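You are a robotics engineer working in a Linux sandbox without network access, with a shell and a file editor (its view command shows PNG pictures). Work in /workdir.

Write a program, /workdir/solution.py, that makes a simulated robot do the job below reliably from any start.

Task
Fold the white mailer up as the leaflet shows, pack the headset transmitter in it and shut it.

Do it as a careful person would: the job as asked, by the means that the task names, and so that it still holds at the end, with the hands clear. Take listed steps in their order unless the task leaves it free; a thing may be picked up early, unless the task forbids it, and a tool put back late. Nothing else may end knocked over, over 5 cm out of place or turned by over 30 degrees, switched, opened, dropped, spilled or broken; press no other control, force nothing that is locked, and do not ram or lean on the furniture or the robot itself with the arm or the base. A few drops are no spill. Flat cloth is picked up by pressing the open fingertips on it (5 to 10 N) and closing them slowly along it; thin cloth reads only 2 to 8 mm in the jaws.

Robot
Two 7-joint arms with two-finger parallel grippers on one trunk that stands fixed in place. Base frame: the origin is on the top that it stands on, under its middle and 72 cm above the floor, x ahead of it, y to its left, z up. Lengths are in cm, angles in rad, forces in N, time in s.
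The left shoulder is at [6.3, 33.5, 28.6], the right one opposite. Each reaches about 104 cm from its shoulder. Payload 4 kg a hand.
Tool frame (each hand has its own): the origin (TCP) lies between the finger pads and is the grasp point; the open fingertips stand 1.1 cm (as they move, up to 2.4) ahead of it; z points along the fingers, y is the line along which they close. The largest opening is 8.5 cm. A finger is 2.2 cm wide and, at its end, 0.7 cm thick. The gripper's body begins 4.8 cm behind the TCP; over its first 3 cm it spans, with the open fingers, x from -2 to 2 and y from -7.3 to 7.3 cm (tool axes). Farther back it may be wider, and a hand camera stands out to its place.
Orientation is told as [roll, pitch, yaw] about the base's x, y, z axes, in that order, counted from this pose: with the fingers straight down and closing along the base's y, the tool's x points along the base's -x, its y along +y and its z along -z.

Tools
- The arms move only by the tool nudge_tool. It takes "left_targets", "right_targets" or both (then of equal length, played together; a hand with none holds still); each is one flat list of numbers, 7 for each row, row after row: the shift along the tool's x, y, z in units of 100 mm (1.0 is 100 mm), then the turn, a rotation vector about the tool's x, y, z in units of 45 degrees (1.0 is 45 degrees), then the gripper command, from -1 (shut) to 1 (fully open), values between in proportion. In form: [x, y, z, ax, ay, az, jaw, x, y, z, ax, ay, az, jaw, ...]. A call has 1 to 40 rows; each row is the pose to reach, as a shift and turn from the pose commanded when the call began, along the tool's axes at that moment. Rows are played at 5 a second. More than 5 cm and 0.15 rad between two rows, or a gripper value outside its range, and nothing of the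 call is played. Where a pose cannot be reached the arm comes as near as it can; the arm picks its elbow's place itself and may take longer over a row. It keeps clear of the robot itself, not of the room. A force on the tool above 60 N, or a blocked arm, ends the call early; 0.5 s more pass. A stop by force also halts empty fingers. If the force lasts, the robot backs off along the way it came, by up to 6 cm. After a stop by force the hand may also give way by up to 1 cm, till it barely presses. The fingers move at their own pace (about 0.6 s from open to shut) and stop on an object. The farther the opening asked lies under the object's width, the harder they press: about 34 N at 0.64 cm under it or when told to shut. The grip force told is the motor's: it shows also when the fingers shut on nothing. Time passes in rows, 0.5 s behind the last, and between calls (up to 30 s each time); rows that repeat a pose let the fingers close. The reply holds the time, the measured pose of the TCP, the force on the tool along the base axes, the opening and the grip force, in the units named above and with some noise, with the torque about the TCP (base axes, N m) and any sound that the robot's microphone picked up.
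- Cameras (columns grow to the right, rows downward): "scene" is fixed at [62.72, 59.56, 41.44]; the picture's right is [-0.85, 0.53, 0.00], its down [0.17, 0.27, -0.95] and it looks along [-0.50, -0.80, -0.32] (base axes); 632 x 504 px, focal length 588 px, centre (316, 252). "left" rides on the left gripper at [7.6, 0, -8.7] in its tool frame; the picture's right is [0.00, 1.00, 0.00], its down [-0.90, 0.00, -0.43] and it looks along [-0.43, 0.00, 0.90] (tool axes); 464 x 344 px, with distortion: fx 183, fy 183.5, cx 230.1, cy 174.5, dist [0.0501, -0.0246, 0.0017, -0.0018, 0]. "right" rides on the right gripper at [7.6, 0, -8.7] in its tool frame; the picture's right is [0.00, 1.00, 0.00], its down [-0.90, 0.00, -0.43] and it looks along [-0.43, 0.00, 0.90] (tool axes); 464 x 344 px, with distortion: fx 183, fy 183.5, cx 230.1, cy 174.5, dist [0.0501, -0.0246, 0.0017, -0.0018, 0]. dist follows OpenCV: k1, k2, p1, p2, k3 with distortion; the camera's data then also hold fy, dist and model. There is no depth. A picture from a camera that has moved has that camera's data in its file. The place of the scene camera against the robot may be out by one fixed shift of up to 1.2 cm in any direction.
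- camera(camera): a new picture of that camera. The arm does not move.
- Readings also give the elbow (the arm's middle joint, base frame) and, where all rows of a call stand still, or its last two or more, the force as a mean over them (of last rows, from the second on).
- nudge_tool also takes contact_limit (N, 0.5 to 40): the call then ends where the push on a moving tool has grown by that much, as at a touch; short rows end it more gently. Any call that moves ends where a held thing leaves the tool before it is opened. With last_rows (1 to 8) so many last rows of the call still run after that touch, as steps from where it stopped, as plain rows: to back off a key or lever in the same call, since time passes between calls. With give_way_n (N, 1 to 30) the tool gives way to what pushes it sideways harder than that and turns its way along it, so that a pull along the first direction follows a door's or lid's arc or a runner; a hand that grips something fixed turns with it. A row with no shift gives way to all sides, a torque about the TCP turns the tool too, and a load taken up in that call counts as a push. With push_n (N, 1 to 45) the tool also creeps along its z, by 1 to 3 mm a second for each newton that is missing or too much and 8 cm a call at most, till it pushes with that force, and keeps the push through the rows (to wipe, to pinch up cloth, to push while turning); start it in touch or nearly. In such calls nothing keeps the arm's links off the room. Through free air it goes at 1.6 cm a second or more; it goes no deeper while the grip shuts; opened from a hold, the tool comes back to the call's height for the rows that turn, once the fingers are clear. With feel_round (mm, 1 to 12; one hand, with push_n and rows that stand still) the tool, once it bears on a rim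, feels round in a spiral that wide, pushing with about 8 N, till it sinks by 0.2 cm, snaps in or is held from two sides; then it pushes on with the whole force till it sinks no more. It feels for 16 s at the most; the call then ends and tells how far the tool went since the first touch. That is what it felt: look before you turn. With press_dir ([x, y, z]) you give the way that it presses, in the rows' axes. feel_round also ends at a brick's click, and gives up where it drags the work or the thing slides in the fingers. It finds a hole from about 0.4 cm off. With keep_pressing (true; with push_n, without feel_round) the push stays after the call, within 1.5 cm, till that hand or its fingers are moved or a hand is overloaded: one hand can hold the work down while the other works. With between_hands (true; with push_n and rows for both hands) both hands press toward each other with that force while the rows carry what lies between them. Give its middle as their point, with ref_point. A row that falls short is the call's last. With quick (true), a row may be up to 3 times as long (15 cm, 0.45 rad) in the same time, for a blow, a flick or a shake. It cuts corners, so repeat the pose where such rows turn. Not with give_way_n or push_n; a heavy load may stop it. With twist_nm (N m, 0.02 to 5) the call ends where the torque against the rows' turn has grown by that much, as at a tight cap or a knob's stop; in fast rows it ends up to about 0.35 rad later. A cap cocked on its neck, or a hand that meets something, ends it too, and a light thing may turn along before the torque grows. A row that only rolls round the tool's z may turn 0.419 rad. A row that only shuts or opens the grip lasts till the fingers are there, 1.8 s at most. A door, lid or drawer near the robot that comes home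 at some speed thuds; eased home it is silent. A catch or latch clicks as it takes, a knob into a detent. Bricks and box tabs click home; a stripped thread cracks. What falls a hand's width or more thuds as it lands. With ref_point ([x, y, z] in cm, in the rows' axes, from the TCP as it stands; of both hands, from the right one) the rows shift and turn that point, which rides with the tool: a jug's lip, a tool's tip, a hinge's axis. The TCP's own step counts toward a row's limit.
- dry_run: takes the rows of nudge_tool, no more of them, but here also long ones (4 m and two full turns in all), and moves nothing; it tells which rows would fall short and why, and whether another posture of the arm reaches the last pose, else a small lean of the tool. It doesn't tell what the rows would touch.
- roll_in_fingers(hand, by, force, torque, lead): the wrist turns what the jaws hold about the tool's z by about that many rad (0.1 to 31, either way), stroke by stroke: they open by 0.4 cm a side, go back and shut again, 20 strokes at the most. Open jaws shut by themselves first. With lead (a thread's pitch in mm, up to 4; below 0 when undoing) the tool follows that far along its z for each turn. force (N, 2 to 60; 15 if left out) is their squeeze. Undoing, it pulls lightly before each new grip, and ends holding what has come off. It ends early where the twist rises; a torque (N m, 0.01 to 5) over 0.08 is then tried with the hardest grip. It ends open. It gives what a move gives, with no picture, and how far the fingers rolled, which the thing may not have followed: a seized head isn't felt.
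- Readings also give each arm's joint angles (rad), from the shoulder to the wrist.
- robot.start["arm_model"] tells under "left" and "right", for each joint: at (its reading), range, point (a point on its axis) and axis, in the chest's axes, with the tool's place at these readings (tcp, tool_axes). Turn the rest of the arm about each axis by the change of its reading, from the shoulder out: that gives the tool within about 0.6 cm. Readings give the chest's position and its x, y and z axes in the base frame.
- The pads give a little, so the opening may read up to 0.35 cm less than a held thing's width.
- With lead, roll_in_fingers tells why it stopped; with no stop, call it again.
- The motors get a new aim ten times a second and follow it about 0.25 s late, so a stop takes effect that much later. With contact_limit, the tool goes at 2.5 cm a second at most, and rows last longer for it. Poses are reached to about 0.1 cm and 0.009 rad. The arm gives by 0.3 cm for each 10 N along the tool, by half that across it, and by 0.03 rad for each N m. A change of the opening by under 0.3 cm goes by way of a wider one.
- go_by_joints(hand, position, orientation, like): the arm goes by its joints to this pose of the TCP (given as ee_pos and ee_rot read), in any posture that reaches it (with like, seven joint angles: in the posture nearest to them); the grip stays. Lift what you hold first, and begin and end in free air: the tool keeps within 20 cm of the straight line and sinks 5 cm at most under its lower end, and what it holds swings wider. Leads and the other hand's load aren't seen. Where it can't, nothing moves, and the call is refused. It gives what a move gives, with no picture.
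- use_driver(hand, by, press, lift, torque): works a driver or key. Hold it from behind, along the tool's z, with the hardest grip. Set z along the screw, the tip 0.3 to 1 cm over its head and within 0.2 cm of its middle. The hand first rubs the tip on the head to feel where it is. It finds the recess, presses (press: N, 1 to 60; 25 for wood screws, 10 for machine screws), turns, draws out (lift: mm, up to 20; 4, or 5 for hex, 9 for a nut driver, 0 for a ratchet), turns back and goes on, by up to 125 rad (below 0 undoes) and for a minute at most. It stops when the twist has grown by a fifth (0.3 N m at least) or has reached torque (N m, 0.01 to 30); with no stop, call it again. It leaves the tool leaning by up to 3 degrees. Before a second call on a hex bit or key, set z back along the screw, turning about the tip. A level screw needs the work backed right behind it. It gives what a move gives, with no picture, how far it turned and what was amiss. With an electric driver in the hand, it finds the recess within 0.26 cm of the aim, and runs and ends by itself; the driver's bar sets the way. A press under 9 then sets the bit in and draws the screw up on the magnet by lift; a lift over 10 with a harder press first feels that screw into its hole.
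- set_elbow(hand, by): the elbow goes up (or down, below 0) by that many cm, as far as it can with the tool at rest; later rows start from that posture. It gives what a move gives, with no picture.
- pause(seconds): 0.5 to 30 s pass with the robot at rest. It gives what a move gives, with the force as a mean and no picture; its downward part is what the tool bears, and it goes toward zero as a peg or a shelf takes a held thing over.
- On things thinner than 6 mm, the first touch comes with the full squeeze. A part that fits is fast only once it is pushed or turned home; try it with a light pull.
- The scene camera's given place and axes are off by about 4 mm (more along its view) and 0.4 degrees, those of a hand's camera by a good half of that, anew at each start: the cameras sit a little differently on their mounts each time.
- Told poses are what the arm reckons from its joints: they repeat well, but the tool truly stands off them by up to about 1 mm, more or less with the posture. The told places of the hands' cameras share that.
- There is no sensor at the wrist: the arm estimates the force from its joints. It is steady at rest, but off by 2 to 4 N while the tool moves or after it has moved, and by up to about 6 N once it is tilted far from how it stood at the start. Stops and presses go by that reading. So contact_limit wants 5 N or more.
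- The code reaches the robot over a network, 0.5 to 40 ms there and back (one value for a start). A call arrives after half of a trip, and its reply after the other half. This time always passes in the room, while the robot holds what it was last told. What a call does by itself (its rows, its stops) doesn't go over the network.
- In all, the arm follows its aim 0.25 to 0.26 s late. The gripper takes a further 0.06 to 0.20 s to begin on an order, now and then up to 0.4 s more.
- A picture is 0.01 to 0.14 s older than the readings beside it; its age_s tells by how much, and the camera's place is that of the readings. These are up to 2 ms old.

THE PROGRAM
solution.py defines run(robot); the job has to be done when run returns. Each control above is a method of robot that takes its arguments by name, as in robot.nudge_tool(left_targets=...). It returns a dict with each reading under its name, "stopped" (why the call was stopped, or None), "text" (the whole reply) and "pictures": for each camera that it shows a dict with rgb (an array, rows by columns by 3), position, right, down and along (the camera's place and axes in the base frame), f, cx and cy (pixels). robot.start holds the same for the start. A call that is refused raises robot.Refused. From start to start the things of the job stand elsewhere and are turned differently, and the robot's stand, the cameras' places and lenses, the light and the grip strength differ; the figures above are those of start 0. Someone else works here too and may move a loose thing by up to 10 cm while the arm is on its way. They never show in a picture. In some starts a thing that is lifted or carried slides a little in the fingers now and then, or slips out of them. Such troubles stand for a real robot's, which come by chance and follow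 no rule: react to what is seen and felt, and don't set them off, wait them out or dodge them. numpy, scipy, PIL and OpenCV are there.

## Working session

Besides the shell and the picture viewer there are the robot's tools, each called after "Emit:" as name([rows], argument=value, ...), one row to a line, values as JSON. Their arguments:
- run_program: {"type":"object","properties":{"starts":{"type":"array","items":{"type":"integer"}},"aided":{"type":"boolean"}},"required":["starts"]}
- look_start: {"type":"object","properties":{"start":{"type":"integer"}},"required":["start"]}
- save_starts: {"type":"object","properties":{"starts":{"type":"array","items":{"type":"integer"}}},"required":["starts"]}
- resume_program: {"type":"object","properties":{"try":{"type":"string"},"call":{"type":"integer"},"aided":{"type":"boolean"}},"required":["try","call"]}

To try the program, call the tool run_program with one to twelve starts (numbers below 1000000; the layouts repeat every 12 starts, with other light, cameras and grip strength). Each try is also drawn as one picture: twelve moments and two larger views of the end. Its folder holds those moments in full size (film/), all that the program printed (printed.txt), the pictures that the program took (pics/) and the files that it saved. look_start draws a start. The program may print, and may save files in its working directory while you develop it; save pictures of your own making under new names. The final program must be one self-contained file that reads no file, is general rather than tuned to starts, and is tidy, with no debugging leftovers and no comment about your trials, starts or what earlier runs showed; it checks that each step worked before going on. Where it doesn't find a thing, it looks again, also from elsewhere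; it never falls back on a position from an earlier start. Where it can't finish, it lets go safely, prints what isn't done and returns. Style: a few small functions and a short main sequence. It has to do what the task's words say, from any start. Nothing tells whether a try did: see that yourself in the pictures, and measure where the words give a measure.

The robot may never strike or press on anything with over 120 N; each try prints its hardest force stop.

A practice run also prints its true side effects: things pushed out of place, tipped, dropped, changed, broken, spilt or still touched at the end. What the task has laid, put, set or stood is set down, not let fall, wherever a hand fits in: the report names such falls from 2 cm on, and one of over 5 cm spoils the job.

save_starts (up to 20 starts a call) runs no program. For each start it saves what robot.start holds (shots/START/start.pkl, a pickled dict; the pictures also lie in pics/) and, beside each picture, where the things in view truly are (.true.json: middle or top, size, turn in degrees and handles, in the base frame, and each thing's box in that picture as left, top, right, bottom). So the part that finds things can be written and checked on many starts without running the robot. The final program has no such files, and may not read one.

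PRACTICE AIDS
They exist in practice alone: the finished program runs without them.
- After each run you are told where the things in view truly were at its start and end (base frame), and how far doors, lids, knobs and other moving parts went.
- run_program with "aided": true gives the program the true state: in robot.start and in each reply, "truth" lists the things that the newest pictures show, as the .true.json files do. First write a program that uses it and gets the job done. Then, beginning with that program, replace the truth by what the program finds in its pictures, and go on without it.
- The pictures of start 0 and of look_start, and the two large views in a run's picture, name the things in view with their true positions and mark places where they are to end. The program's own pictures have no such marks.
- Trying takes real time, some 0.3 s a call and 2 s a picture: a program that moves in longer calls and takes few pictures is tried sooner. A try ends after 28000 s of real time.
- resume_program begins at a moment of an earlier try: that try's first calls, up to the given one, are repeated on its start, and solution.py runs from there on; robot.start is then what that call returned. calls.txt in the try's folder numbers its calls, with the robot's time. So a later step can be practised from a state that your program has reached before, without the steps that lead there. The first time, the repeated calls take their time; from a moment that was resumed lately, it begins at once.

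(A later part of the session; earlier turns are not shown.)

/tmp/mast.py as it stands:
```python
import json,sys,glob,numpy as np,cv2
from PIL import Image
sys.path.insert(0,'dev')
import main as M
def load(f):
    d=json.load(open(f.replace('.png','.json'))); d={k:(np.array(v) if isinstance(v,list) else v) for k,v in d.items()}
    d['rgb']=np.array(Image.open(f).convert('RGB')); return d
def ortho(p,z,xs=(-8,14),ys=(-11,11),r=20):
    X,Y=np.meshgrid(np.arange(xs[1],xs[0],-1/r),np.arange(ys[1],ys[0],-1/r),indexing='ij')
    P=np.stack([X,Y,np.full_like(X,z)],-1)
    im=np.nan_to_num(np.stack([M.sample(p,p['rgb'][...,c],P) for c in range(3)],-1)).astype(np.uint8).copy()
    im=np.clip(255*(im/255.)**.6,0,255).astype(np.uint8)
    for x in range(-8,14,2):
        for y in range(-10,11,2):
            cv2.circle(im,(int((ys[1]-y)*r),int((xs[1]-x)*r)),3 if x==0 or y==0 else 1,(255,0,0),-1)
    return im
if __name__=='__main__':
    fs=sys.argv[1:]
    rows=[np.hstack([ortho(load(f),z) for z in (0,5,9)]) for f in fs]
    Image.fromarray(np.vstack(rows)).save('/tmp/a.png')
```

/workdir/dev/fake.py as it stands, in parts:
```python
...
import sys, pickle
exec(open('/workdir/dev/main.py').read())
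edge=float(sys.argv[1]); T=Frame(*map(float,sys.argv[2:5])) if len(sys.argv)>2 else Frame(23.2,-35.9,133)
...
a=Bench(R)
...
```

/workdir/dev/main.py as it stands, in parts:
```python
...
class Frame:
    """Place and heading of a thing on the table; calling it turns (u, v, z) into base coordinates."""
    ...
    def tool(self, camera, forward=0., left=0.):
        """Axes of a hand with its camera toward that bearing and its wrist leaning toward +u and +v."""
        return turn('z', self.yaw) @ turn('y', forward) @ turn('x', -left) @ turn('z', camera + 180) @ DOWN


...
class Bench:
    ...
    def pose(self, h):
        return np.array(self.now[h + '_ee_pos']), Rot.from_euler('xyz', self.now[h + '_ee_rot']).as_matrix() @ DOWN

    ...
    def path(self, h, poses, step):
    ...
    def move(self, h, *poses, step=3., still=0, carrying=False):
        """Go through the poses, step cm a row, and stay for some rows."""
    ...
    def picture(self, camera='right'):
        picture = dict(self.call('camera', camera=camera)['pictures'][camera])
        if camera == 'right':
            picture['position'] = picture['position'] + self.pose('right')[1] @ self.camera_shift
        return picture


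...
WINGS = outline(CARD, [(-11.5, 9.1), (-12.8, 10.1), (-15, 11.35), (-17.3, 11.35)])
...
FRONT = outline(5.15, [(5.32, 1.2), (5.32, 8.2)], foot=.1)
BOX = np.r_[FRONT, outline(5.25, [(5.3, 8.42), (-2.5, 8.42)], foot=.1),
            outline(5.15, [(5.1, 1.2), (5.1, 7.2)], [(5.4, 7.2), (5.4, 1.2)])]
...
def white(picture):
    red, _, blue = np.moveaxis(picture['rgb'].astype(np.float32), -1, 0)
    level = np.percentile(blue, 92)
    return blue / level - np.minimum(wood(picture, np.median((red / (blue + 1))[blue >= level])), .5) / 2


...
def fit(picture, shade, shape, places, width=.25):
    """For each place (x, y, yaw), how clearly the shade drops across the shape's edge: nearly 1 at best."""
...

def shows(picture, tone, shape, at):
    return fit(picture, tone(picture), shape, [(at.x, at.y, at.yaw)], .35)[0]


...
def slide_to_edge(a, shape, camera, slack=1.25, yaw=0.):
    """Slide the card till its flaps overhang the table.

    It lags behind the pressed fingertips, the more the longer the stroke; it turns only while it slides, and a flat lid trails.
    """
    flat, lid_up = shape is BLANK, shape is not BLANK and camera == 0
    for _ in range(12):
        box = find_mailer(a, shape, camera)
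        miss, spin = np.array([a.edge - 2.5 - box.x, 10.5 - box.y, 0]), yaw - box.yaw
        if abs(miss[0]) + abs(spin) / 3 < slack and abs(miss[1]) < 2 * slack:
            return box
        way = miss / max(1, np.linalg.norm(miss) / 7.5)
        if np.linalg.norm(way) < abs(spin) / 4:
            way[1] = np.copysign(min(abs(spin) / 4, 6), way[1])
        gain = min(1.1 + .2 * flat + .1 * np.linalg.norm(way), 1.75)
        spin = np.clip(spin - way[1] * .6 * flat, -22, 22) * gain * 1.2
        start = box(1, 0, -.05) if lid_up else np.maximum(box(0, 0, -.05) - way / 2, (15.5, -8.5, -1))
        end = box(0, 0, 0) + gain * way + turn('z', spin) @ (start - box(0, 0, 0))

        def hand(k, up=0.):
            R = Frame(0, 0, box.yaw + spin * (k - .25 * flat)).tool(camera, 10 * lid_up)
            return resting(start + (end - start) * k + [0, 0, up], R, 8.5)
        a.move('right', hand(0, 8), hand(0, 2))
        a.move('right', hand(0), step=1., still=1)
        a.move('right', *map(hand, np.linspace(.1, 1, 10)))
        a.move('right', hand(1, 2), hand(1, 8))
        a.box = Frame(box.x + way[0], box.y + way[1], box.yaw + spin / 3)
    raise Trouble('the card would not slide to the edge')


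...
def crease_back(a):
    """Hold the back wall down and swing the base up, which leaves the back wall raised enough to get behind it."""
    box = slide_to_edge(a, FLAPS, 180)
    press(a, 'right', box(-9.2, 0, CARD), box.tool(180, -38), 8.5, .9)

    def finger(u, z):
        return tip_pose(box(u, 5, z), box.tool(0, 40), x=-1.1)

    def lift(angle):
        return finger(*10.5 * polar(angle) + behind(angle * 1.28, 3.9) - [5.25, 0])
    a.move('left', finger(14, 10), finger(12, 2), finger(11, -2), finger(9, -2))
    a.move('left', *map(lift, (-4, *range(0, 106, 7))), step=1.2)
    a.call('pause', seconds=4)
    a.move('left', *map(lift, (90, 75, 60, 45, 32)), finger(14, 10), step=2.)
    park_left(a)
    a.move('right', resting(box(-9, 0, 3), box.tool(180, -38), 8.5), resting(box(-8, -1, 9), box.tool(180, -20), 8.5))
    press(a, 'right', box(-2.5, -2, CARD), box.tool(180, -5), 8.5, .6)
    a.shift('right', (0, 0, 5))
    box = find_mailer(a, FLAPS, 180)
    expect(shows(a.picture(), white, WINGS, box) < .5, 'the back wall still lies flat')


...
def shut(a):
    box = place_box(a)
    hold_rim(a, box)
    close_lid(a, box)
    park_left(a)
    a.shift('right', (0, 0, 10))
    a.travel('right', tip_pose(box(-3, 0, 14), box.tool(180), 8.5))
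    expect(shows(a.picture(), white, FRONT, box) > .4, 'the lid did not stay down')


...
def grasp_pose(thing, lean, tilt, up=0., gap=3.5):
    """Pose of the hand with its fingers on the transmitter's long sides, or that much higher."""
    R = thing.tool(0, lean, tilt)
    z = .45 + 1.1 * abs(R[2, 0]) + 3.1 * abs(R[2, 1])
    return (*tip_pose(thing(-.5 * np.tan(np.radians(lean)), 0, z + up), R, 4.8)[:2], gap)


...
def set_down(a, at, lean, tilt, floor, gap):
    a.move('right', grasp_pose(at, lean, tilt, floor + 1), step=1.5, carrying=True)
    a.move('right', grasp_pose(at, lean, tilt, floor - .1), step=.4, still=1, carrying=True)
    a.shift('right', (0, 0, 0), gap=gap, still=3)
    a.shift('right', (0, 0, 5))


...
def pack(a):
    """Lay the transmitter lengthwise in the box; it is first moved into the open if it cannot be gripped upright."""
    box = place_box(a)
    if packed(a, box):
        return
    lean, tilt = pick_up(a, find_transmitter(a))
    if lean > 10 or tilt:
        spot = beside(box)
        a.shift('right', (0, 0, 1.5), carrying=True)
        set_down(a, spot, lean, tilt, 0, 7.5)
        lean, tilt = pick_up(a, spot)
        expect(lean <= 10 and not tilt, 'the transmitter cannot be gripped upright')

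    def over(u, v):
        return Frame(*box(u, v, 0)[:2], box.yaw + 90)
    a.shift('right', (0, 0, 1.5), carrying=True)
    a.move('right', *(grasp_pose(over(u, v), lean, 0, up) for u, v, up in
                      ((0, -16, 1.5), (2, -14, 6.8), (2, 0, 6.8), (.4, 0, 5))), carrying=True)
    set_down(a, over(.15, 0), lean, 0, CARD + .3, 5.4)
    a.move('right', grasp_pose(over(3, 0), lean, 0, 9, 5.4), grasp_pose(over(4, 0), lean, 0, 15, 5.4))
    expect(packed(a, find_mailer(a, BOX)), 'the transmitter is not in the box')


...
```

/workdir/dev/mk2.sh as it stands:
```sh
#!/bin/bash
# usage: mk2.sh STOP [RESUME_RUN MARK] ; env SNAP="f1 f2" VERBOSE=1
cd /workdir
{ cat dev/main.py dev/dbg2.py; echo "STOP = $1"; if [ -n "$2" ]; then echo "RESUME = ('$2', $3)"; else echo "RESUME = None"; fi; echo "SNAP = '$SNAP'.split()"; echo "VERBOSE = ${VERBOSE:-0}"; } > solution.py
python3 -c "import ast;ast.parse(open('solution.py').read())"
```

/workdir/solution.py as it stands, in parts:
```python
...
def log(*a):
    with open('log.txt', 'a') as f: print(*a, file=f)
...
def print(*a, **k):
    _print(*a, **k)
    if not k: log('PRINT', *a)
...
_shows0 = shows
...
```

```bash
cd /workdir && for y in 12.5 13.3; do sed "s/10.5 - box.y/$y - box.y/" dev/main.py > /tmp/m.py; sed "s#/workdir/dev/main.py#/tmp/m.py#" dev/fake.py > /tmp/f.py; echo y=$y; python3 /tmp/f.py 26.7 | grep -E "^\([1-6],"; done
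```

```text
y=12.5
(1, 'find_mailer:306', 'right') [33.9 15.5 12.4 -0.1 -0.2]
(5, 'fold_ear:453', 'right') [25.7 14.4 12.6  2.6 14.2]
(6, 'fold_ear:454', 'left') [25.9  0.1 24.6  2.6 58.8]
(6, 'fold_ear:457', 'left') [25.9  0.8 25.9  2.7 59.8]
(6, 'fold_ear:458', 'left') [25.7  8.1 31.8  2.7 67.1]
(6, 'roll_flap:502', 'left') [27.2 -0.3 27.   2.5 58.5]
(6, 'roll_flap:505', 'left') [27.2  1.  27.5  2.5 59.9]
(6, 'seat_tabs:512', 'left') [27.1  1.1 27.5  2.5 59.9]
(6, 'seat_tabs:514', 'left') [27.1  1.1 27.5  2.5 59.9]
(6, 'seat_tabs:515', 'left') [26.8  1.1 27.3  2.5 59.9]
(6, 'seat_tabs:518', 'left') [26.9  1.1 27.3  2.5 59.9]
(6, 'seat_tabs:519', 'left') [27.1  1.1 27.5  2.5 59.9]
(6, 'seat_tabs:520', 'left') [28.2  1.3 28.3  2.5 59.9]
y=13.3
(1, 'find_mailer:306', 'right') [33.9 15.6 12.4 -0.1 -0.2]
(5, 'fold_ear:453', 'right') [25.6 14.4 12.4  2.6 14.3]
(6, 'fold_ear:454', 'left') [25.7  0.1 24.5  2.6 58.8]
(6, 'fold_ear:457', 'left') [25.7  0.8 25.8  2.7 59.8]
(6, 'fold_ear:458', 'left') [25.5  8.1 31.7  2.7 67.1]
(6, 'roll_flap:502', 'left') [27.  -0.3 26.8  2.5 58.5]
(6, 'roll_flap:505', 'left') [27.   1.  27.4  2.5 60. ]
(6, 'seat_tabs:512', 'left') [26.9  1.1 27.3  2.5 60. ]
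(6, 'seat_tabs:514', 'left') [26.9  1.1 27.3  2.5 60. ]
(6, 'seat_tabs:515', 'left') [26.6  1.1 27.1  2.5 60. ]
(6, 'seat_tabs:518', 'left') [26.7  1.1 27.2  2.5 60. ]
(6, 'seat_tabs:519', 'left') [26.9  1.1 27.3  2.5 60. ]
(6, 'seat_tabs:520', 'left') [28.   1.3 28.2  2.5 60. ]
```

```bash
cd /workdir && grep -h "set_down" runs/03[347]_start*/log.txt | cut -c1-110; cat > /tmp/lid.py <<'E'
import sys,glob,re,numpy as np
sys.path.insert(0,'/tmp'); sys.path.insert(0,'dev')
from mast import load
import main as M
for d in sorted(glob.glob('runs/03[347]_start*')):
    L=open(d+'/log.txt').read()
    if 'shows FRONT' not in L: continue
    shift=np.array(re.search(r'mark 11.*shift \[(.*?)\]',L).group(1).split(),float)
    part=L[L.index('mark 11'):]; part=part[:part.index('shows FRONT')]
    x,y,yaw=map(float,re.findall(r'see BOX (\S+) (\S+) (\S+)',part)[-1])
    fs=sorted(glob.glob(d+'/pics/*_right.png'))
    for f in fs[::-1]:
        p=load(f)
        if p['right'][1]>.9 and p['position'][2]<25 and p['position'][0]<16: last=p
        if p['position'][2]>25 and p['right'][1]>.9: break
    p=last; R=M.Frame(x,y,yaw).tool(180); p['position']=p['position']+R@shift
    w=M.white(p)
    print(d[5:], *['| w%.2f '%wd+' '.join('%5.2f'%M.fit(p,w,M.FRONT,[(x+dx,y,yaw)],wd)[0] for dx in (.5,0,-.5,-1.5)) for wd in (.35,1.,1.4)])
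E
python3 /tmp/lid.py
```

```text
[231] set_down:728 r lag[-0.03 -0.01  0.05] F2 g4.88 q4=2.22 | T=[21.7,-12.5,2.1]/-179/0
[232] set_down:729 r lag[-0.07  0.03  0.2 ] F4 g4.88 q4=2.22 | T=[21.6,-12.5,1.2]/-179/0
[233] set_down:730 r lag[-0.08  0.05  0.2 ] F1 g7.57 q4=2.22 | T=[21.6,-12.4,1.2]/-179/0
[242] set_down:728 r lag[ 0.01  0.   -0.09] F1 g4.80 q4=1.93 | T=[24.2,4.9,2.3]/-89/0
[243] set_down:729 r lag[0.01 0.03 0.17] F3 g4.80 q4=1.94 | M=[24.1,5.1,0.1]/91/0 T=[24.2,4.9,1.5]/-89/0
[244] set_down:730 r lag[0.01 0.03 0.16] F2 g5.38 q4=1.94 | M=[24.1,5.1,0.2]/91/0
[229] set_down:728 r lag[-0.01  0.12 -0.01] F2 g4.80 q4=2.03 | T=[21.5,-12.5,2.2]/-179/0
[230] set_down:729 r lag[-0.02  0.04  0.08] F3 g4.80 q4=2.03 | T=[21.5,-12.5,1.2]/-179/0
[240] set_down:728 r lag[-0.04  0.07  0.05] F2 g4.80 q4=1.93 | T=[24.3,4.8,2.5]/-90/0
[241] set_down:729 r lag[-0.08  0.04  0.14] F4 g4.80 q4=1.94 | M=[24.2,5.0,0.1]/90/0 T=[24.2,4.8,1.5]/-90/0
[242] set_down:730 r lag[-0.08  0.03  0.14] F1 g5.44 q4=1.94 | M=[24.2,5.0,0.2]/90/0
[234] set_down:728 r lag[-0.01 -0.01  0.01] F0 g5.03 q4=2.13 | T=[21.8,-12.5,2.0]/-1/0
[235] set_down:729 r lag[0.03 0.06 0.29] F7 g5.03 q4=2.14 | T=[21.9,-12.4,1.2]/-1/0
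[236] set_down:730 r lag[0.03 0.06 0.29] F1 g7.51 q4=2.14 | T=[21.8,-12.4,1.2]/-1/0
[245] set_down:728 r lag[ 0.08  0.01 -0.06] F1 g4.79 q4=1.93 | T=[24.8,5.3,2.5]/90/0
[246] set_down:729 r lag[0.08 0.02 0.07] F4 g4.79 q4=1.93 | M=[24.4,5.0,0.1]/90/0 T=[24.8,5.3,1.5]/90/0
[247] set_down:730 r lag[0.07 0.02 0.07] F2 g5.44 q4=1.93 | M=[24.4,5.0,0.2]/90/0
[240] set_down:728 r lag[-0.04  0.02 -0.01] F3 g4.80 q4=2.21 | T=[21.8,-12.4,2.1]/-180/0
[241] set_down:729 r lag[0.08 0.02 0.17] F4 g4.80 q4=2.21 | T=[21.9,-12.4,1.2]/-180/0
[251] set_down:728 r lag[ 0.07 -0.08 -0.03] F2 g4.80 q4=1.92 | T=[24.9,5.0,2.4]/-90/1
[252] set_down:729 r lag[0.02 0.   0.16] F4 g4.80 q4=1.93 | M=[24.4,5.1,0.1]/90/0 RWT=92 T=[24.8,5.1,1.5]/-90/
[253] set_down:730 r lag[ 0.02 -0.02  0.15] F2 g5.40 q4=1.93 | M=[24.4,5.1,0.2]/90/0
[237] set_down:728 r lag[-0.01  0.07  0.06] F2 g4.83 q4=2.08 | T=[22.6,-12.4,2.2]/-179/0
[238] set_down:729 r lag[0.06 0.02 0.19] F5 g4.83 q4=2.08 | T=[22.7,-12.4,1.2]/-179/0
[248] set_down:728 r lag[ 0.04 -0.07 -0.08] F3 g4.81 q4=1.92 | T=[24.9,4.4,2.4]/-91/1
[249] set_down:729 r lag[ 0.05 -0.02  0.12] F3 g4.81 q4=1.93 | M=[24.4,5.0,0.1]/89/0 T=[25.0,4.4,1.5]/-91/0
[250] set_down:730 r lag[ 0.03 -0.01 -0.01] F2 g5.40 q4=1.92 | M=[24.4,5.0,0.2]/89/0
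[237] set_down:728 r lag[0.08 0.02 0.01] F1 g4.80 q4=2.15 | T=[21.9,-12.2,2.2]/0/0
[238] set_down:729 r lag[0.07 0.03 0.13] F4 g4.80 q4=2.15 | T=[21.9,-12.2,1.2]/0/0
[248] set_down:728 r lag[ 0.02 -0.02 -0.06] F1 g4.80 q4=1.92 | T=[24.6,5.6,2.4]/90/0
[249] set_down:729 r lag[0.05 0.04 0.09] F1 g4.80 q4=1.92 | M=[24.4,5.2,0.1]/90/0 T=[24.7,5.7,1.5]/90/0
[250] set_down:730 r lag[ 0.05  0.01 -0.03] F1 g5.40 q4=1.93 | M=[24.4,5.2,0.2]/90/0
[230] set_down:728 r lag[ 0.02  0.05 -0.15] F2 g4.91 q4=1.98 | T=[21.4,-12.4,2.1]/-2/0
[231] set_down:729 r lag[-0.02  0.07  0.1 ] F6 g4.91 q4=1.98 | T=[21.3,-12.4,1.2]/-2/0
[241] set_down:728 r lag[-0.04 -0.04 -0.05] F1 g4.80 q4=1.95 | T=[23.5,5.5,2.5]/91/1
[242] set_down:729 r lag[-0.02  0.03  0.06] F5 g4.80 q4=1.95 | M=[23.3,5.1,0.1]/90/0 T=[23.5,5.5,1.5]/91/0
[243] set_down:730 r lag[-0.02  0.02 -0.05] F1 g5.42 q4=1.95 | M=[23.3,5.1,0.2]/90/0
[233] set_down:728 r lag[ 0.01 -0.03 -0.07] F2 g4.79 q4=2.20 | T=[22.4,-12.5,2.1]/0/0
[234] set_down:729 r lag[0.02 0.   0.13] F4 g4.79 q4=2.21 | T=[22.4,-12.4,1.2]/0/0
[244] set_down:728 r lag[-0.06 -0.01 -0.04] F2 g4.79 q4=1.93 | T=[25.1,4.7,2.5]/90/0
[245] set_down:729 r lag[-0.07 -0.03  0.1 ] F2 g4.79 q4=1.93 | M=[24.7,5.1,0.1]/90/0 T=[25.1,4.7,1.5]/90/0
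[246] set_down:730 r lag[-0.08 -0.03 -0.01] F1 g5.39 q4=1.93 | M=[24.7,5.1,0.2]/90/0
[239] set_down:728 r lag[-0.03  0.13  0.  ] F2 g4.79 q4=2.09 | T=[21.5,-12.2,2.2]/180/0
[240] set_down:729 r lag[-0.04  0.07  0.12] F3 g4.79 q4=2.10 | T=[21.4,-12.2,1.2]/180/0
[241] set_down:730 r lag[-0.03  0.07  0.01] F0 g7.52 q4=2.10 | T=[21.5,-12.2,1.2]/180/0
[250] set_down:728 r lag[ 0.06 -0.08 -0.03] F1 g4.79 q4=1.93 | T=[24.4,5.4,2.4]/-88/0
[251] set_down:729 r lag[ 0.   -0.03  0.14] F4 g4.79 q4=1.94 | M=[24.1,5.2,0.1]/92/0 T=[24.3,5.5,1.5]/-88/0
[252] set_down:730 r lag[ 0.   -0.04  0.13] F1 g5.40 q4=1.94 | M=[24.1,5.2,0.2]/92/0
[240] set_down:751 r lag[-0.01  0.04  0.25] F7 g4.83 q4=2.01 | 
[241] set_down:752 r lag[-0.01  0.04  0.25] F1 g7.53 q4=2.01 | 
[248] set_down:750 r lag[-0.03  0.18  0.26] F10 g4.80 q4=1.91 | 
[249] set_down:751 r lag[0.   0.19 1.07] F28 g4.80 q4=1.92 | 
[250] set_down:752 r lag[0.   0.22 1.08] F1 g5.45 q4=1.92 | 
033_start24 | w0.35 -0.53  0.66  0.89  0.01 | w1.00  0.86  0.95  0.98  0.36 | w1.40  0.94  0.96  0.97  0.88
033_start25 | w0.35 -0.75  0.93  0.85  0.02 | w1.00  0.87  0.91  0.94  0.25 | w1.40  0.88  0.89  0.92  0.78
033_start27 | w0.35 -0.62  0.58  0.93 -0.01 | w1.00  0.86  0.98  0.99  0.23 | w1.40  0.98  0.98  0.99  0.91
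033_start28 | w0.35 -0.82  0.93  0.88  0.02 | w1.00  0.98  0.99  0.99  0.25 | w1.40  0.99  0.99  0.99  0.84
033_start29 | w0.35 -0.60  0.64  0.91 -0.04 | w1.00  0.86  0.95  0.96  0.21 | w1.40  0.94  0.95  0.95  0.90
033_start30 | w0.35 -0.50  0.81  0.73  0.00 | w1.00  0.82  0.87  0.89  0.29 | w1.40  0.87  0.86  0.87  0.69
033_start31 | w0.35 -0.64  0.95  0.88 -0.01 | w1.00  0.97  0.99  0.99  0.24 | w1.40  0.98  0.99  0.99  0.83
033_start34 | w0.35 -0.82  0.93  0.89 -0.02 | w1.00  0.95  0.97  0.99  0.26 | w1.40  0.96  0.98  0.98  0.87
033_start35 | w0.35 -0.69  0.94  0.91 -0.01 | w1.00  0.91  0.96  0.99  0.36 | w1.40  0.95  0.96  0.97  0.88
034_start36 | w0.35 -0.66  0.44  0.92 -0.01 | w1.00  0.74  0.89  0.92  0.28 | w1.40  0.88  0.89  0.90  0.92
034_start37 | w0.35 -0.77  0.97  0.88 -0.02 | w1.00  0.96  0.98  0.99  0.31 | w1.40  0.98  0.98  0.99  0.82
034_start38 | w0.35 -0.69  0.95  0.88 -0.01 | w1.00  0.93  0.95  0.97  0.34 | w1.40  0.95  0.95  0.97  0.86
034_start39 | w0.35 -0.81  0.89  0.86  0.00 | w1.00  0.95  0.98  0.98  0.26 | w1.40  0.97  0.98  0.98  0.85
034_start40 | w0.35 -0.67  0.88  0.93 -0.00 | w1.00  0.94  0.98  0.99  0.28 | w1.40  0.98  0.99  0.99  0.89
034_start41 | w0.35 -0.71  0.61  0.94  0.03 | w1.00  0.89  0.99  0.99  0.30 | w1.40  0.99  0.99  0.99  0.91
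034_start42 | w0.35 -0.60  0.96  0.88 -0.02 | w1.00  0.95  0.98  0.99  0.23 | w1.40  0.97  0.98  0.98  0.82
034_start43 | w0.35 -0.60  0.88  0.92  0.05 | w1.00  0.84  0.93  0.96  0.48 | w1.40  0.93  0.93  0.95  0.92
034_start45 | w0.35 -0.70  0.76  0.90  0.00 | w1.00  0.78  0.88  0.90  0.24 | w1.40  0.87  0.88  0.87  0.89
034_start46 | w0.35 -0.68  0.92  0.88  0.03 | w1.00  0.88  0.92  0.97  0.34 | w1.40  0.92  0.93  0.94  0.84
034_start47 | w0.35 -0.51  0.64  0.94  0.02 | w1.00  0.79  0.92  0.93  0.40 | w1.40  0.91  0.91  0.92  0.92
037_start60 | w0.35 -0.80  0.86  0.90  0.01 | w1.00  0.92  0.94  0.96  0.34 | w1.40  0.96  0.94  0.94  0.87
037_start61 | w0.35 -0.80  0.95  0.87  0.01 | w1.00  0.95  0.97  0.99  0.34 | w1.40  0.97  0.98  0.98  0.82
037_start62 | w0.35 -0.66  0.95  0.91 -0.02 | w1.00  0.94  0.98  0.99  0.25 | w1.40  0.98  0.98  0.99  0.88
037_start63 | w0.35 -0.72  0.86  0.90 -0.04 | w1.00  0.87  0.89  0.91  0.25 | w1.40  0.89  0.89  0.90  0.84
037_start64 | w0.35 -0.71  0.94  0.88 -0.07 | w1.00  0.94  0.96  0.99  0.24 | w1.40  0.95  0.98  0.94  0.84
037_start65 | w0.35 -0.69  0.93  0.91 -0.01 | w1.00  0.94  0.98  0.99  0.27 | w1.40  0.97  0.98  0.98  0.88
037_start66 | w0.35 -0.48  0.75  0.90  0.00 | w1.00  0.86  0.95  0.96  0.37 | w1.40  0.93  0.95  0.94  0.88
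037_start68 | w0.35 -0.67  0.58  0.88 -0.00 | w1.00  0.77  0.88  0.90  0.27 | w1.40  0.87  0.89  0.88  0.86
037_start69 | w0.35 -0.46  0.21  0.94 -0.06 | w1.00  0.74  0.97  0.99  0.18 | w1.40  0.97  0.98  0.98  0.94
037_start70 | w0.35 -0.08  0.07  0.96  0.05 | w1.00  0.66  0.98  0.99  0.39 | w1.40  0.97  0.98  0.99  0.94
037_start71 | w0.35 -0.62  0.84  0.91 -0.01 | w1.00  0.86  0.89  0.91  0.27 | w1.40  0.89  0.89  0.89  0.87
```

```bash
cd /workdir && cp dev/main.py dev/bak/main_037.py && python3 - <<'E'
s=open('dev/main.py').read()
def rep(a,b):
    global s
    assert s.count(a)==1,(a,s.count(a)); s=s.replace(a,b)
rep('''def shows(picture, tone, shape, at):
    return fit(picture, tone(picture), shape, [(at.x, at.y, at.yaw)], .35)[0]''','''def shows(picture, shape, at, width):
    return fit(picture, white(picture), shape, [(at.x, at.y, at.yaw)], width)[0]''')
rep("shows(a.picture(), white, WINGS, box) < .5","shows(a.picture(), WINGS, box, .35) < .5")
rep("shows(a.picture(), white, FRONT, box) > .4","shows(a.picture(), FRONT, box, 1.) > .6")
rep('"""Slide the card till its flaps overhang the table.','"""Slide the card till its flaps overhang the table and its lid lies clear of the mast.')
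rep("10.5 - box.y, 0]), yaw - box.yaw","12.5 - box.y, 0]), yaw - box.yaw")
rep("if abs(miss[0]) + abs(spin) / 3 < slack and abs(miss[1]) < 2 * slack:","if max(abs(miss[0]) + abs(spin) / 3, .75 * abs(miss[1])) < slack:")
rep('''    a.move('right', grasp_pose(at, lean, tilt, floor + 1), step=1.5, carrying=True)
    a.move('right', grasp_pose(at, lean, tilt, floor - .1), step=.4, still=1, carrying=True)
''','''    """Lower the transmitter till it rests, which is sooner if it has slid in the fingers, and let it go."""
    for up in (1.4, .9, .4, -.1):
        a.move('right', grasp_pose(at, lean, tilt, floor + up), step=1.5, still=1, carrying=True)
        if a.pose('right')[0][2] > a.aim['right'][0][2] + .3:
            break
''')
rep("((0, -16, 1.5), (2, -14, 6.8), (2, 0, 6.8), (.4, 0, 5))","((0, -16, 2.2), (2, -14.5, 7.8), (2, 0, 7.8), (.4, 0, 5))")
rep("a.shift('right', (0, 0, 1.5), carrying=True)\n        set_down","a.shift('right', (0, 0, 2.2), carrying=True)\n        set_down")
rep("a.shift('right', (0, 0, 1.5), carrying=True)\n    a.move","a.shift('right', (0, 0, 2.2), carrying=True)\n    a.move")
open('dev/main.py','w').write(s)
d=open('dev/dbg2.py').read()
d=d.replace("def shows(picture, tone, shape, at):\n    q = _shows0(picture, tone, shape, at)","def shows(picture, shape, at, width):\n    q = _shows0(picture, shape, at, width)")
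open('dev/dbg2.py','w').write(d)
E
python3 dev/fake.py 26.7 | grep -E "^\(10|^[0-9]"; python3 dev/fake.py 31.5 | grep -E "^\(10"
```

```text
0 find the table 8
1 lay out the blank 50
2 crease the back wall 81
3 raise the front wall 107
4 raise the back wall 141
5 fold the right side 255
6 fold the left side 351
7 fold the left wing 387
8 fold the right wing 416
9 crease the tuck flap 442
10 pack the transmitter 485
11 shut the lid 527
```

```bash
cd /workdir && dev/mk2.sh 12
```

```text
(no output)
```

Emit:
run_program(starts=[72,73,74,75,76,77,78,79,80,81,82,91])

```text
start 72: the program ran to its end; ended at 541 s after 287 calls; force stops 0; side effects: none; picture: runs/038_start72/film.png
truly, at the start (base frame, cm): white mailer middle [21.2, -1.5, 0.2], turned 98.0 degrees; headset transmitter middle [23.2, -35.9, 1.2], turned 133.0 degrees; white mailer inside top [20.9, -1.5, 0.3], turned 98.0 degrees; white mailer front wall middle [28.9, -0.4, 0.2], turned to 0.0 degrees (shut 90.0, open 0.0); white mailer left front ear middle [30.3, -10.6, 0.2], turned to -0.0 degrees (shut 90.0, open 0.0); white mailer left inner wall middle [23.6, -17.9, 0.2], turned to 0.0 degrees (shut 90.0, open 0.0); white mailer left outer wall middle [22.8, -12.3, 0.2], turned to -0.0 degrees (shut 90.0, open 0.0); white mailer left wall top middle [23.2, -15.1, 0.2], turned to 0.0 degrees (shut 90.0, open 0.0); white mailer right front ear middle [27.4, 9.8, 0.2], turned to -0.0 degrees (shut 90.0, open 0.0); white mailer right outer wall middle [19.7, 9.3, 0.2], turned to -0.0 degrees (shut 90.0, open 0.0); white mailer left back ear middle [15.1, -12.7, 0.2], turned to 0.0 degrees (shut 90.0, open 0.0); white mailer back wall middle [13.5, -2.6, 0.2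], turned to -0.0 degrees (shut 90.0, open 0.0); white mailer right wall top middle [19.3, 12.2, 0.2], turned to 0.0 degrees (shut 90.0, open 0.0); white mailer right inner wall middle [18.9, 15.0, 0.2], turned to 0.0 degrees (shut 90.0, open 0.0); white mailer right back ear middle [12.2, 7.6, 0.2], turned to 0.0 degrees (shut 90.0, open 0.0); white mailer left lid wing middle [7.1, -12.6, 0.2], turned to 0.0 degrees (shut 90.0, open 0.0)
truly, at the end (base frame, cm): white mailer middle [24.1, 5.1, 0.2], turned 89.0 degrees; headset transmitter middle [24.0, 5.1, 1.5], turned -90.0 degrees; white mailer inside top [23.7, 5.1, 0.3], turned 89.0 degrees; white mailer lid middle [24.0, 5.1, 5.0], turned to 91.1 degrees (shut 90.0, open 0.0); white mailer back wall middle [18.9, 5.1, 2.7], turned to 91.5 degrees (shut 90.0, open 0.0); white mailer left wall top middle [24.0, -3.0, 5.3], turned to 86.1 degrees (shut 90.0, open 0.0); white mailer right wall top middle [24.1, 13.1, 5.2], turned to 92.0 degrees (shut 90.0, open 0.0); white mailer left lid wing middle [24.0, -2.2, 3.2], turned to 88.7 degrees (shut 90.0, open 0.0); white mailer right lid wing middle [24.1, 12.3, 3.2], turned to 88.7 degrees (shut 90.0, open 0.0); white mailer left inner wall middle [24.0, -2.6, 2.8], turned to 93.1 degrees (shut 90.0, open 0.0); white mailer left back ear middle [21.1, -2.9, 2.5], turned to 89.5 degrees (shut 90.0, open 0.0); white mailer right inner wall middle [24.1, 12.7, 2.7], turned to 87.2 degrees (shut 90.0, open 0.0); white mailer right back ear middle [21.2, 13.1, 2.5], turned to 89.5 degrees (shut 90.0, open 0.0); white mailer front wall middle [29.4, 5.0, 2.7], turned to 88.9 degrees (shut 90.0, open 0.0); white mailer left outer wall middle [24.0, -3.3, 2.7],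 turned to 89.4 degrees (shut 90.0, open 0.0); white mailer right outer wall middle [24.1, 13.4, 2.7], turned to 89.4 degrees (shut 90.0, open 0.0)
truly, parts that move: white mailer front wall turns from 90 (shut) to 0 (open) degrees: 0 at the start, 0 to 152.1 on the way, 88.9 at the end; white mailer left front ear turns from 90 (shut) to 0 (open) degrees: -0 at the start, -49.9 to 162.1 on the way, 89.4 at the end; white mailer left inner wall turns from 90 (shut) to 0 (open) degrees: 0 at the start, 0 to 110.3 on the way, 93.1 at the end; white mailer left outer wall turns from 90 (shut) to 0 (open) degrees: -0 at the start, -0 to 90.6 on the way, 89.4 at the end; white mailer left wall top turns from 90 (shut) to 0 (open) degrees: 0 at the start, 0 to 99 on the way, 86.1 at the end; white mailer right front ear turns from 90 (shut) to 0 (open) degrees: -0 at the start, -49.9 to 166.2 on the way, 89.4 at the end; white mailer right outer wall turns from 90 (shut) to 0 (open) degrees: -0 at the start, -0.1 to 90.7 on the way, 89.4 at the end; white mailer left back ear turns from 90 (shut) to 0 (open) degrees: 0 at the start, -44.4 to 162.5 on the way, 89.5 at the end

start 73: the program ran to its end; ended at 528 s after 279 calls; force stops 0; side effects: none; picture: runs/038_start73/film.png
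truly, at the start (base frame, cm): white mailer middle [17.0, 0.8, 0.2], turned 96.0 degrees; headset transmitter middle [17.5, -33.5, 1.2], turned -142.0 degrees; white mailer inside top [16.6, 0.7, 0.3], turned 96.0 degrees; white mailer front wall middle [24.7, 1.7, 0.2], turned to 0.0 degrees (shut 90.0, open 0.0); white mailer left front ear middle [25.7, -8.6, 0.2], turned to -0.0 degrees (shut 90.0, open 0.0); white mailer left inner wall middle [18.8, -15.7, 0.2], turned to 0.0 degrees (shut 90.0, open 0.0); white mailer right front ear middle [23.4, 11.8, 0.2], turned to -0.0 degrees (shut 90.0, open 0.0); white mailer left wall top middle [18.5, -12.9, 0.2], turned to 0.0 degrees (shut 90.0, open 0.0); white mailer left outer wall middle [18.2, -10.0, 0.2], turned to -0.0 degrees (shut 90.0, open 0.0); white mailer right outer wall middle [15.7, 11.6, 0.2], turned to -0.0 degrees (shut 90.0, open 0.0); white mailer right wall top middle [15.4, 14.5, 0.2], turned to 0.0 degrees (shut 90.0, open 0.0); white mailer right inner wall middle [15.1, 17.3, 0.2], turned to 0.0 degrees (shut 90.0, open 0.0); white mailer left back ear middle [10.5, -10.3, 0.2], turned to 0.0 degrees (shut 90.0, open 0.0); white mailer back wall middle [9.2, -0.1, 0.2], turned to -0.0 degrees (shut 90.0, open 0.0); white mailer right back ear middle [8.2, 10.1, 0.2], turned to 0.0 degrees (shut 90.0, open 0.0); white mailer left lid wing middle [2.5, -9.9, 0.2], turned to 0.0 degrees (shut 90.0, open 0.0)
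truly, at the end (base frame, cm): white mailer middle [24.3, 5.1, 0.2], turned 91.0 degrees; headset transmitter middle [24.4, 4.9, 1.5], turned -89.0 degrees; white mailer inside top [23.9, 5.1, 0.3], turned 91.0 degrees; white mailer lid middle [24.2, 5.1, 5.0], turned to 91.1 degrees (shut 90.0, open 0.0); white mailer back wall middle [19.1, 5.0, 2.7], turned to 91.4 degrees (shut 90.0, open 0.0); white mailer left wall top middle [24.3, -2.9, 5.3], turned to 86.9 degrees (shut 90.0, open 0.0); white mailer right wall top middle [24.2, 13.1, 5.2], turned to 92.8 degrees (shut 90.0, open 0.0); white mailer left lid wing middle [24.3, -2.1, 3.2], turned to 88.7 degrees (shut 90.0, open 0.0); white mailer right lid wing middle [24.2, 12.3, 3.2], turned to 90.6 degrees (shut 90.0, open 0.0); white mailer left inner wall middle [24.3, -2.5, 2.8], turned to 92.3 degrees (shut 90.0, open 0.0); white mailer right inner wall middle [24.2, 12.7, 2.7], turned to 86.4 degrees (shut 90.0, open 0.0); white mailer front wall middle [29.5, 5.2, 2.7], turned to 89.0 degrees (shut 90.0, open 0.0); white mailer left outer wall middle [24.3, -3.3, 2.7], turned to 89.4 degrees (shut 90.0, open 0.0); white mailer right outer wall middle [24.2, 13.5, 2.7], turned to 89.5 degrees (shut 90.0, open 0.0); white mailer left front ear middle [27.4, -2.9, 2.6], turned to 89.5 degrees (shut 90.0, open 0.0); white mailer right front ear middle [27.2, 13.1, 2.6], turned to 89.4 degrees (shut 90.0, open 0.0)
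truly, parts that move: white mailer front wall turns from 90 (shut) to 0 (open) degrees: 0 at the start, 0 to 152.2 on the way, 89 at the end; white mailer left front ear turns from 90 (shut) to 0 (open) degrees: -0 at the start, -50.2 to 165.1 on the way, 89.5 at the end; white mailer left inner wall turns from 90 (shut) to 0 (open) degrees: 0 at the start, 0 to 109.4 on the way, 92.3 at the end; white mailer right front ear turns from 90 (shut) to 0 (open) degrees: -0 at the start, -50.2 to 170.4 on the way, 89.4 at the end; white mailer left wall top turns from 90 (shut) to 0 (open) degrees: 0 at the start, 0 to 99.3 on the way, 86.9 at the end; white mailer left outer wall turns from 90 (shut) to 0 (open) degrees: -0 at the start, -0 to 90.6 on the way, 89.4 at the end; white mailer right outer wall turns from 90 (shut) to 0 (open) degrees: -0 at the start, -0 to 90.6 on the way, 89.5 at the end; white mailer right wall top turns from 90 (shut) to 0 (open) degrees: 0 at the start, -0.8 to 98.9 on the way, 92.8 at the end

start 74: the program ran to its end; ended at 564 s after 297 calls; force stops 0; side effects: none; picture: runs/038_start74/film.png
truly, at the start (base frame, cm): white mailer middle [14.5, -3.6, 0.2], turned 67.0 degrees; headset transmitter middle [17.6, -33.8, 1.2], turned -89.0 degrees; white mailer inside top [14.2, -3.5, 0.3], turned 67.0 degrees; white mailer right front ear middle [25.6, 2.9, 0.2], turned to -0.0 degrees (shut 90.0, open 0.0); white mailer front wall middle [21.7, -6.6, 0.2], turned to 0.0 degrees (shut 90.0, open 0.0); white mailer right outer wall middle [18.7, 6.4, 0.2], turned to -0.0 degrees (shut 90.0, open 0.0); white mailer right wall top middle [19.8, 9.1, 0.2], turned to 0.0 degrees (shut 90.0, open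 0.0); white mailer right inner wall middle [20.9, 11.7, 0.2], turned to 0.0 degrees (shut 90.0, open 0.0); white mailer left front ear middle [17.7, -16.1, 0.2], turned to -0.0 degrees (shut 90.0, open 0.0); white mailer right back ear middle [11.4, 8.8, 0.2], turned to 0.0 degrees (shut 90.0, open 0.0); white mailer left outer wall middle [10.4, -13.7, 0.2], turned to -0.0 degrees (shut 90.0, open 0.0); white mailer back wall middle [7.3, -0.6, 0.2], turned to -0.0 degrees (shut 90.0, open 0.0); white mailer left wall top middle [9.2, -16.4, 0.2], turned to 0.0 degrees (shut 90.0, open 0.0); white mailer left inner wall middle [8.2, -19.0, 0.2], turned to 0.0 degrees (shut 90.0, open 0.0); white mailer left back ear middle [3.5, -10.2, 0.2], turned to 0.0 degrees (shut 90.0, open 0.0); white mailer right lid wing middle [3.7, 10.7, 0.2], turned to 0.0 degrees (shut 90.0, open 0.0)
truly, at the end (base frame, cm): white mailer middle [24.1, 5.5, 0.2], turned 90.0 degrees; headset transmitter middle [24.3, 5.4, 1.5], turned -90.0 degrees; white mailer inside top [23.7, 5.4, 0.3], turned 90.0 degrees; white mailer lid middle [24.0, 5.5, 5.0], turned to 91.1 degrees (shut 90.0, open 0.0); white mailer back wall middle [18.9, 5.4, 2.7], turned to 91.5 degrees (shut 90.0, open 0.0); white mailer left wall top middle [24.1, -2.6, 5.3], turned to 89.7 degrees (shut 90.0, open 0.0); white mailer right wall top middle [24.0, 13.5, 5.2], turned to 92.8 degrees (shut 90.0, open 0.0); white mailer left lid wing middle [24.1, -1.8, 3.2], turned to 88.7 degrees (shut 90.0, open 0.0); white mailer right lid wing middle [24.0, 12.7, 3.2], turned to 88.7 degrees (shut 90.0, open 0.0); white mailer left inner wall middle [24.1, -2.2, 2.8], turned to 89.5 degrees (shut 90.0, open 0.0);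 white mailer tuck flap middle [29.1, 5.5, 2.6], turned to 88.4 degrees (shut 90.0, open 0.0); white mailer front wall middle [29.4, 5.5, 2.7], turned to 88.9 degrees (shut 90.0, open 0.0); white mailer left outer wall middle [24.1, -2.9, 2.7], turned to 89.5 degrees (shut 90.0, open 0.0); white mailer right inner wall middle [24.0, 13.1, 2.7], turned to 86.4 degrees (shut 90.0, open 0.0); white mailer right outer wall middle [24.0, 13.8, 2.7], turned to 89.5 degrees (shut 90.0, open 0.0); white mailer left front ear middle [27.1, -2.5, 2.6], turned to 89.7 degrees (shut 90.0, open 0.0)
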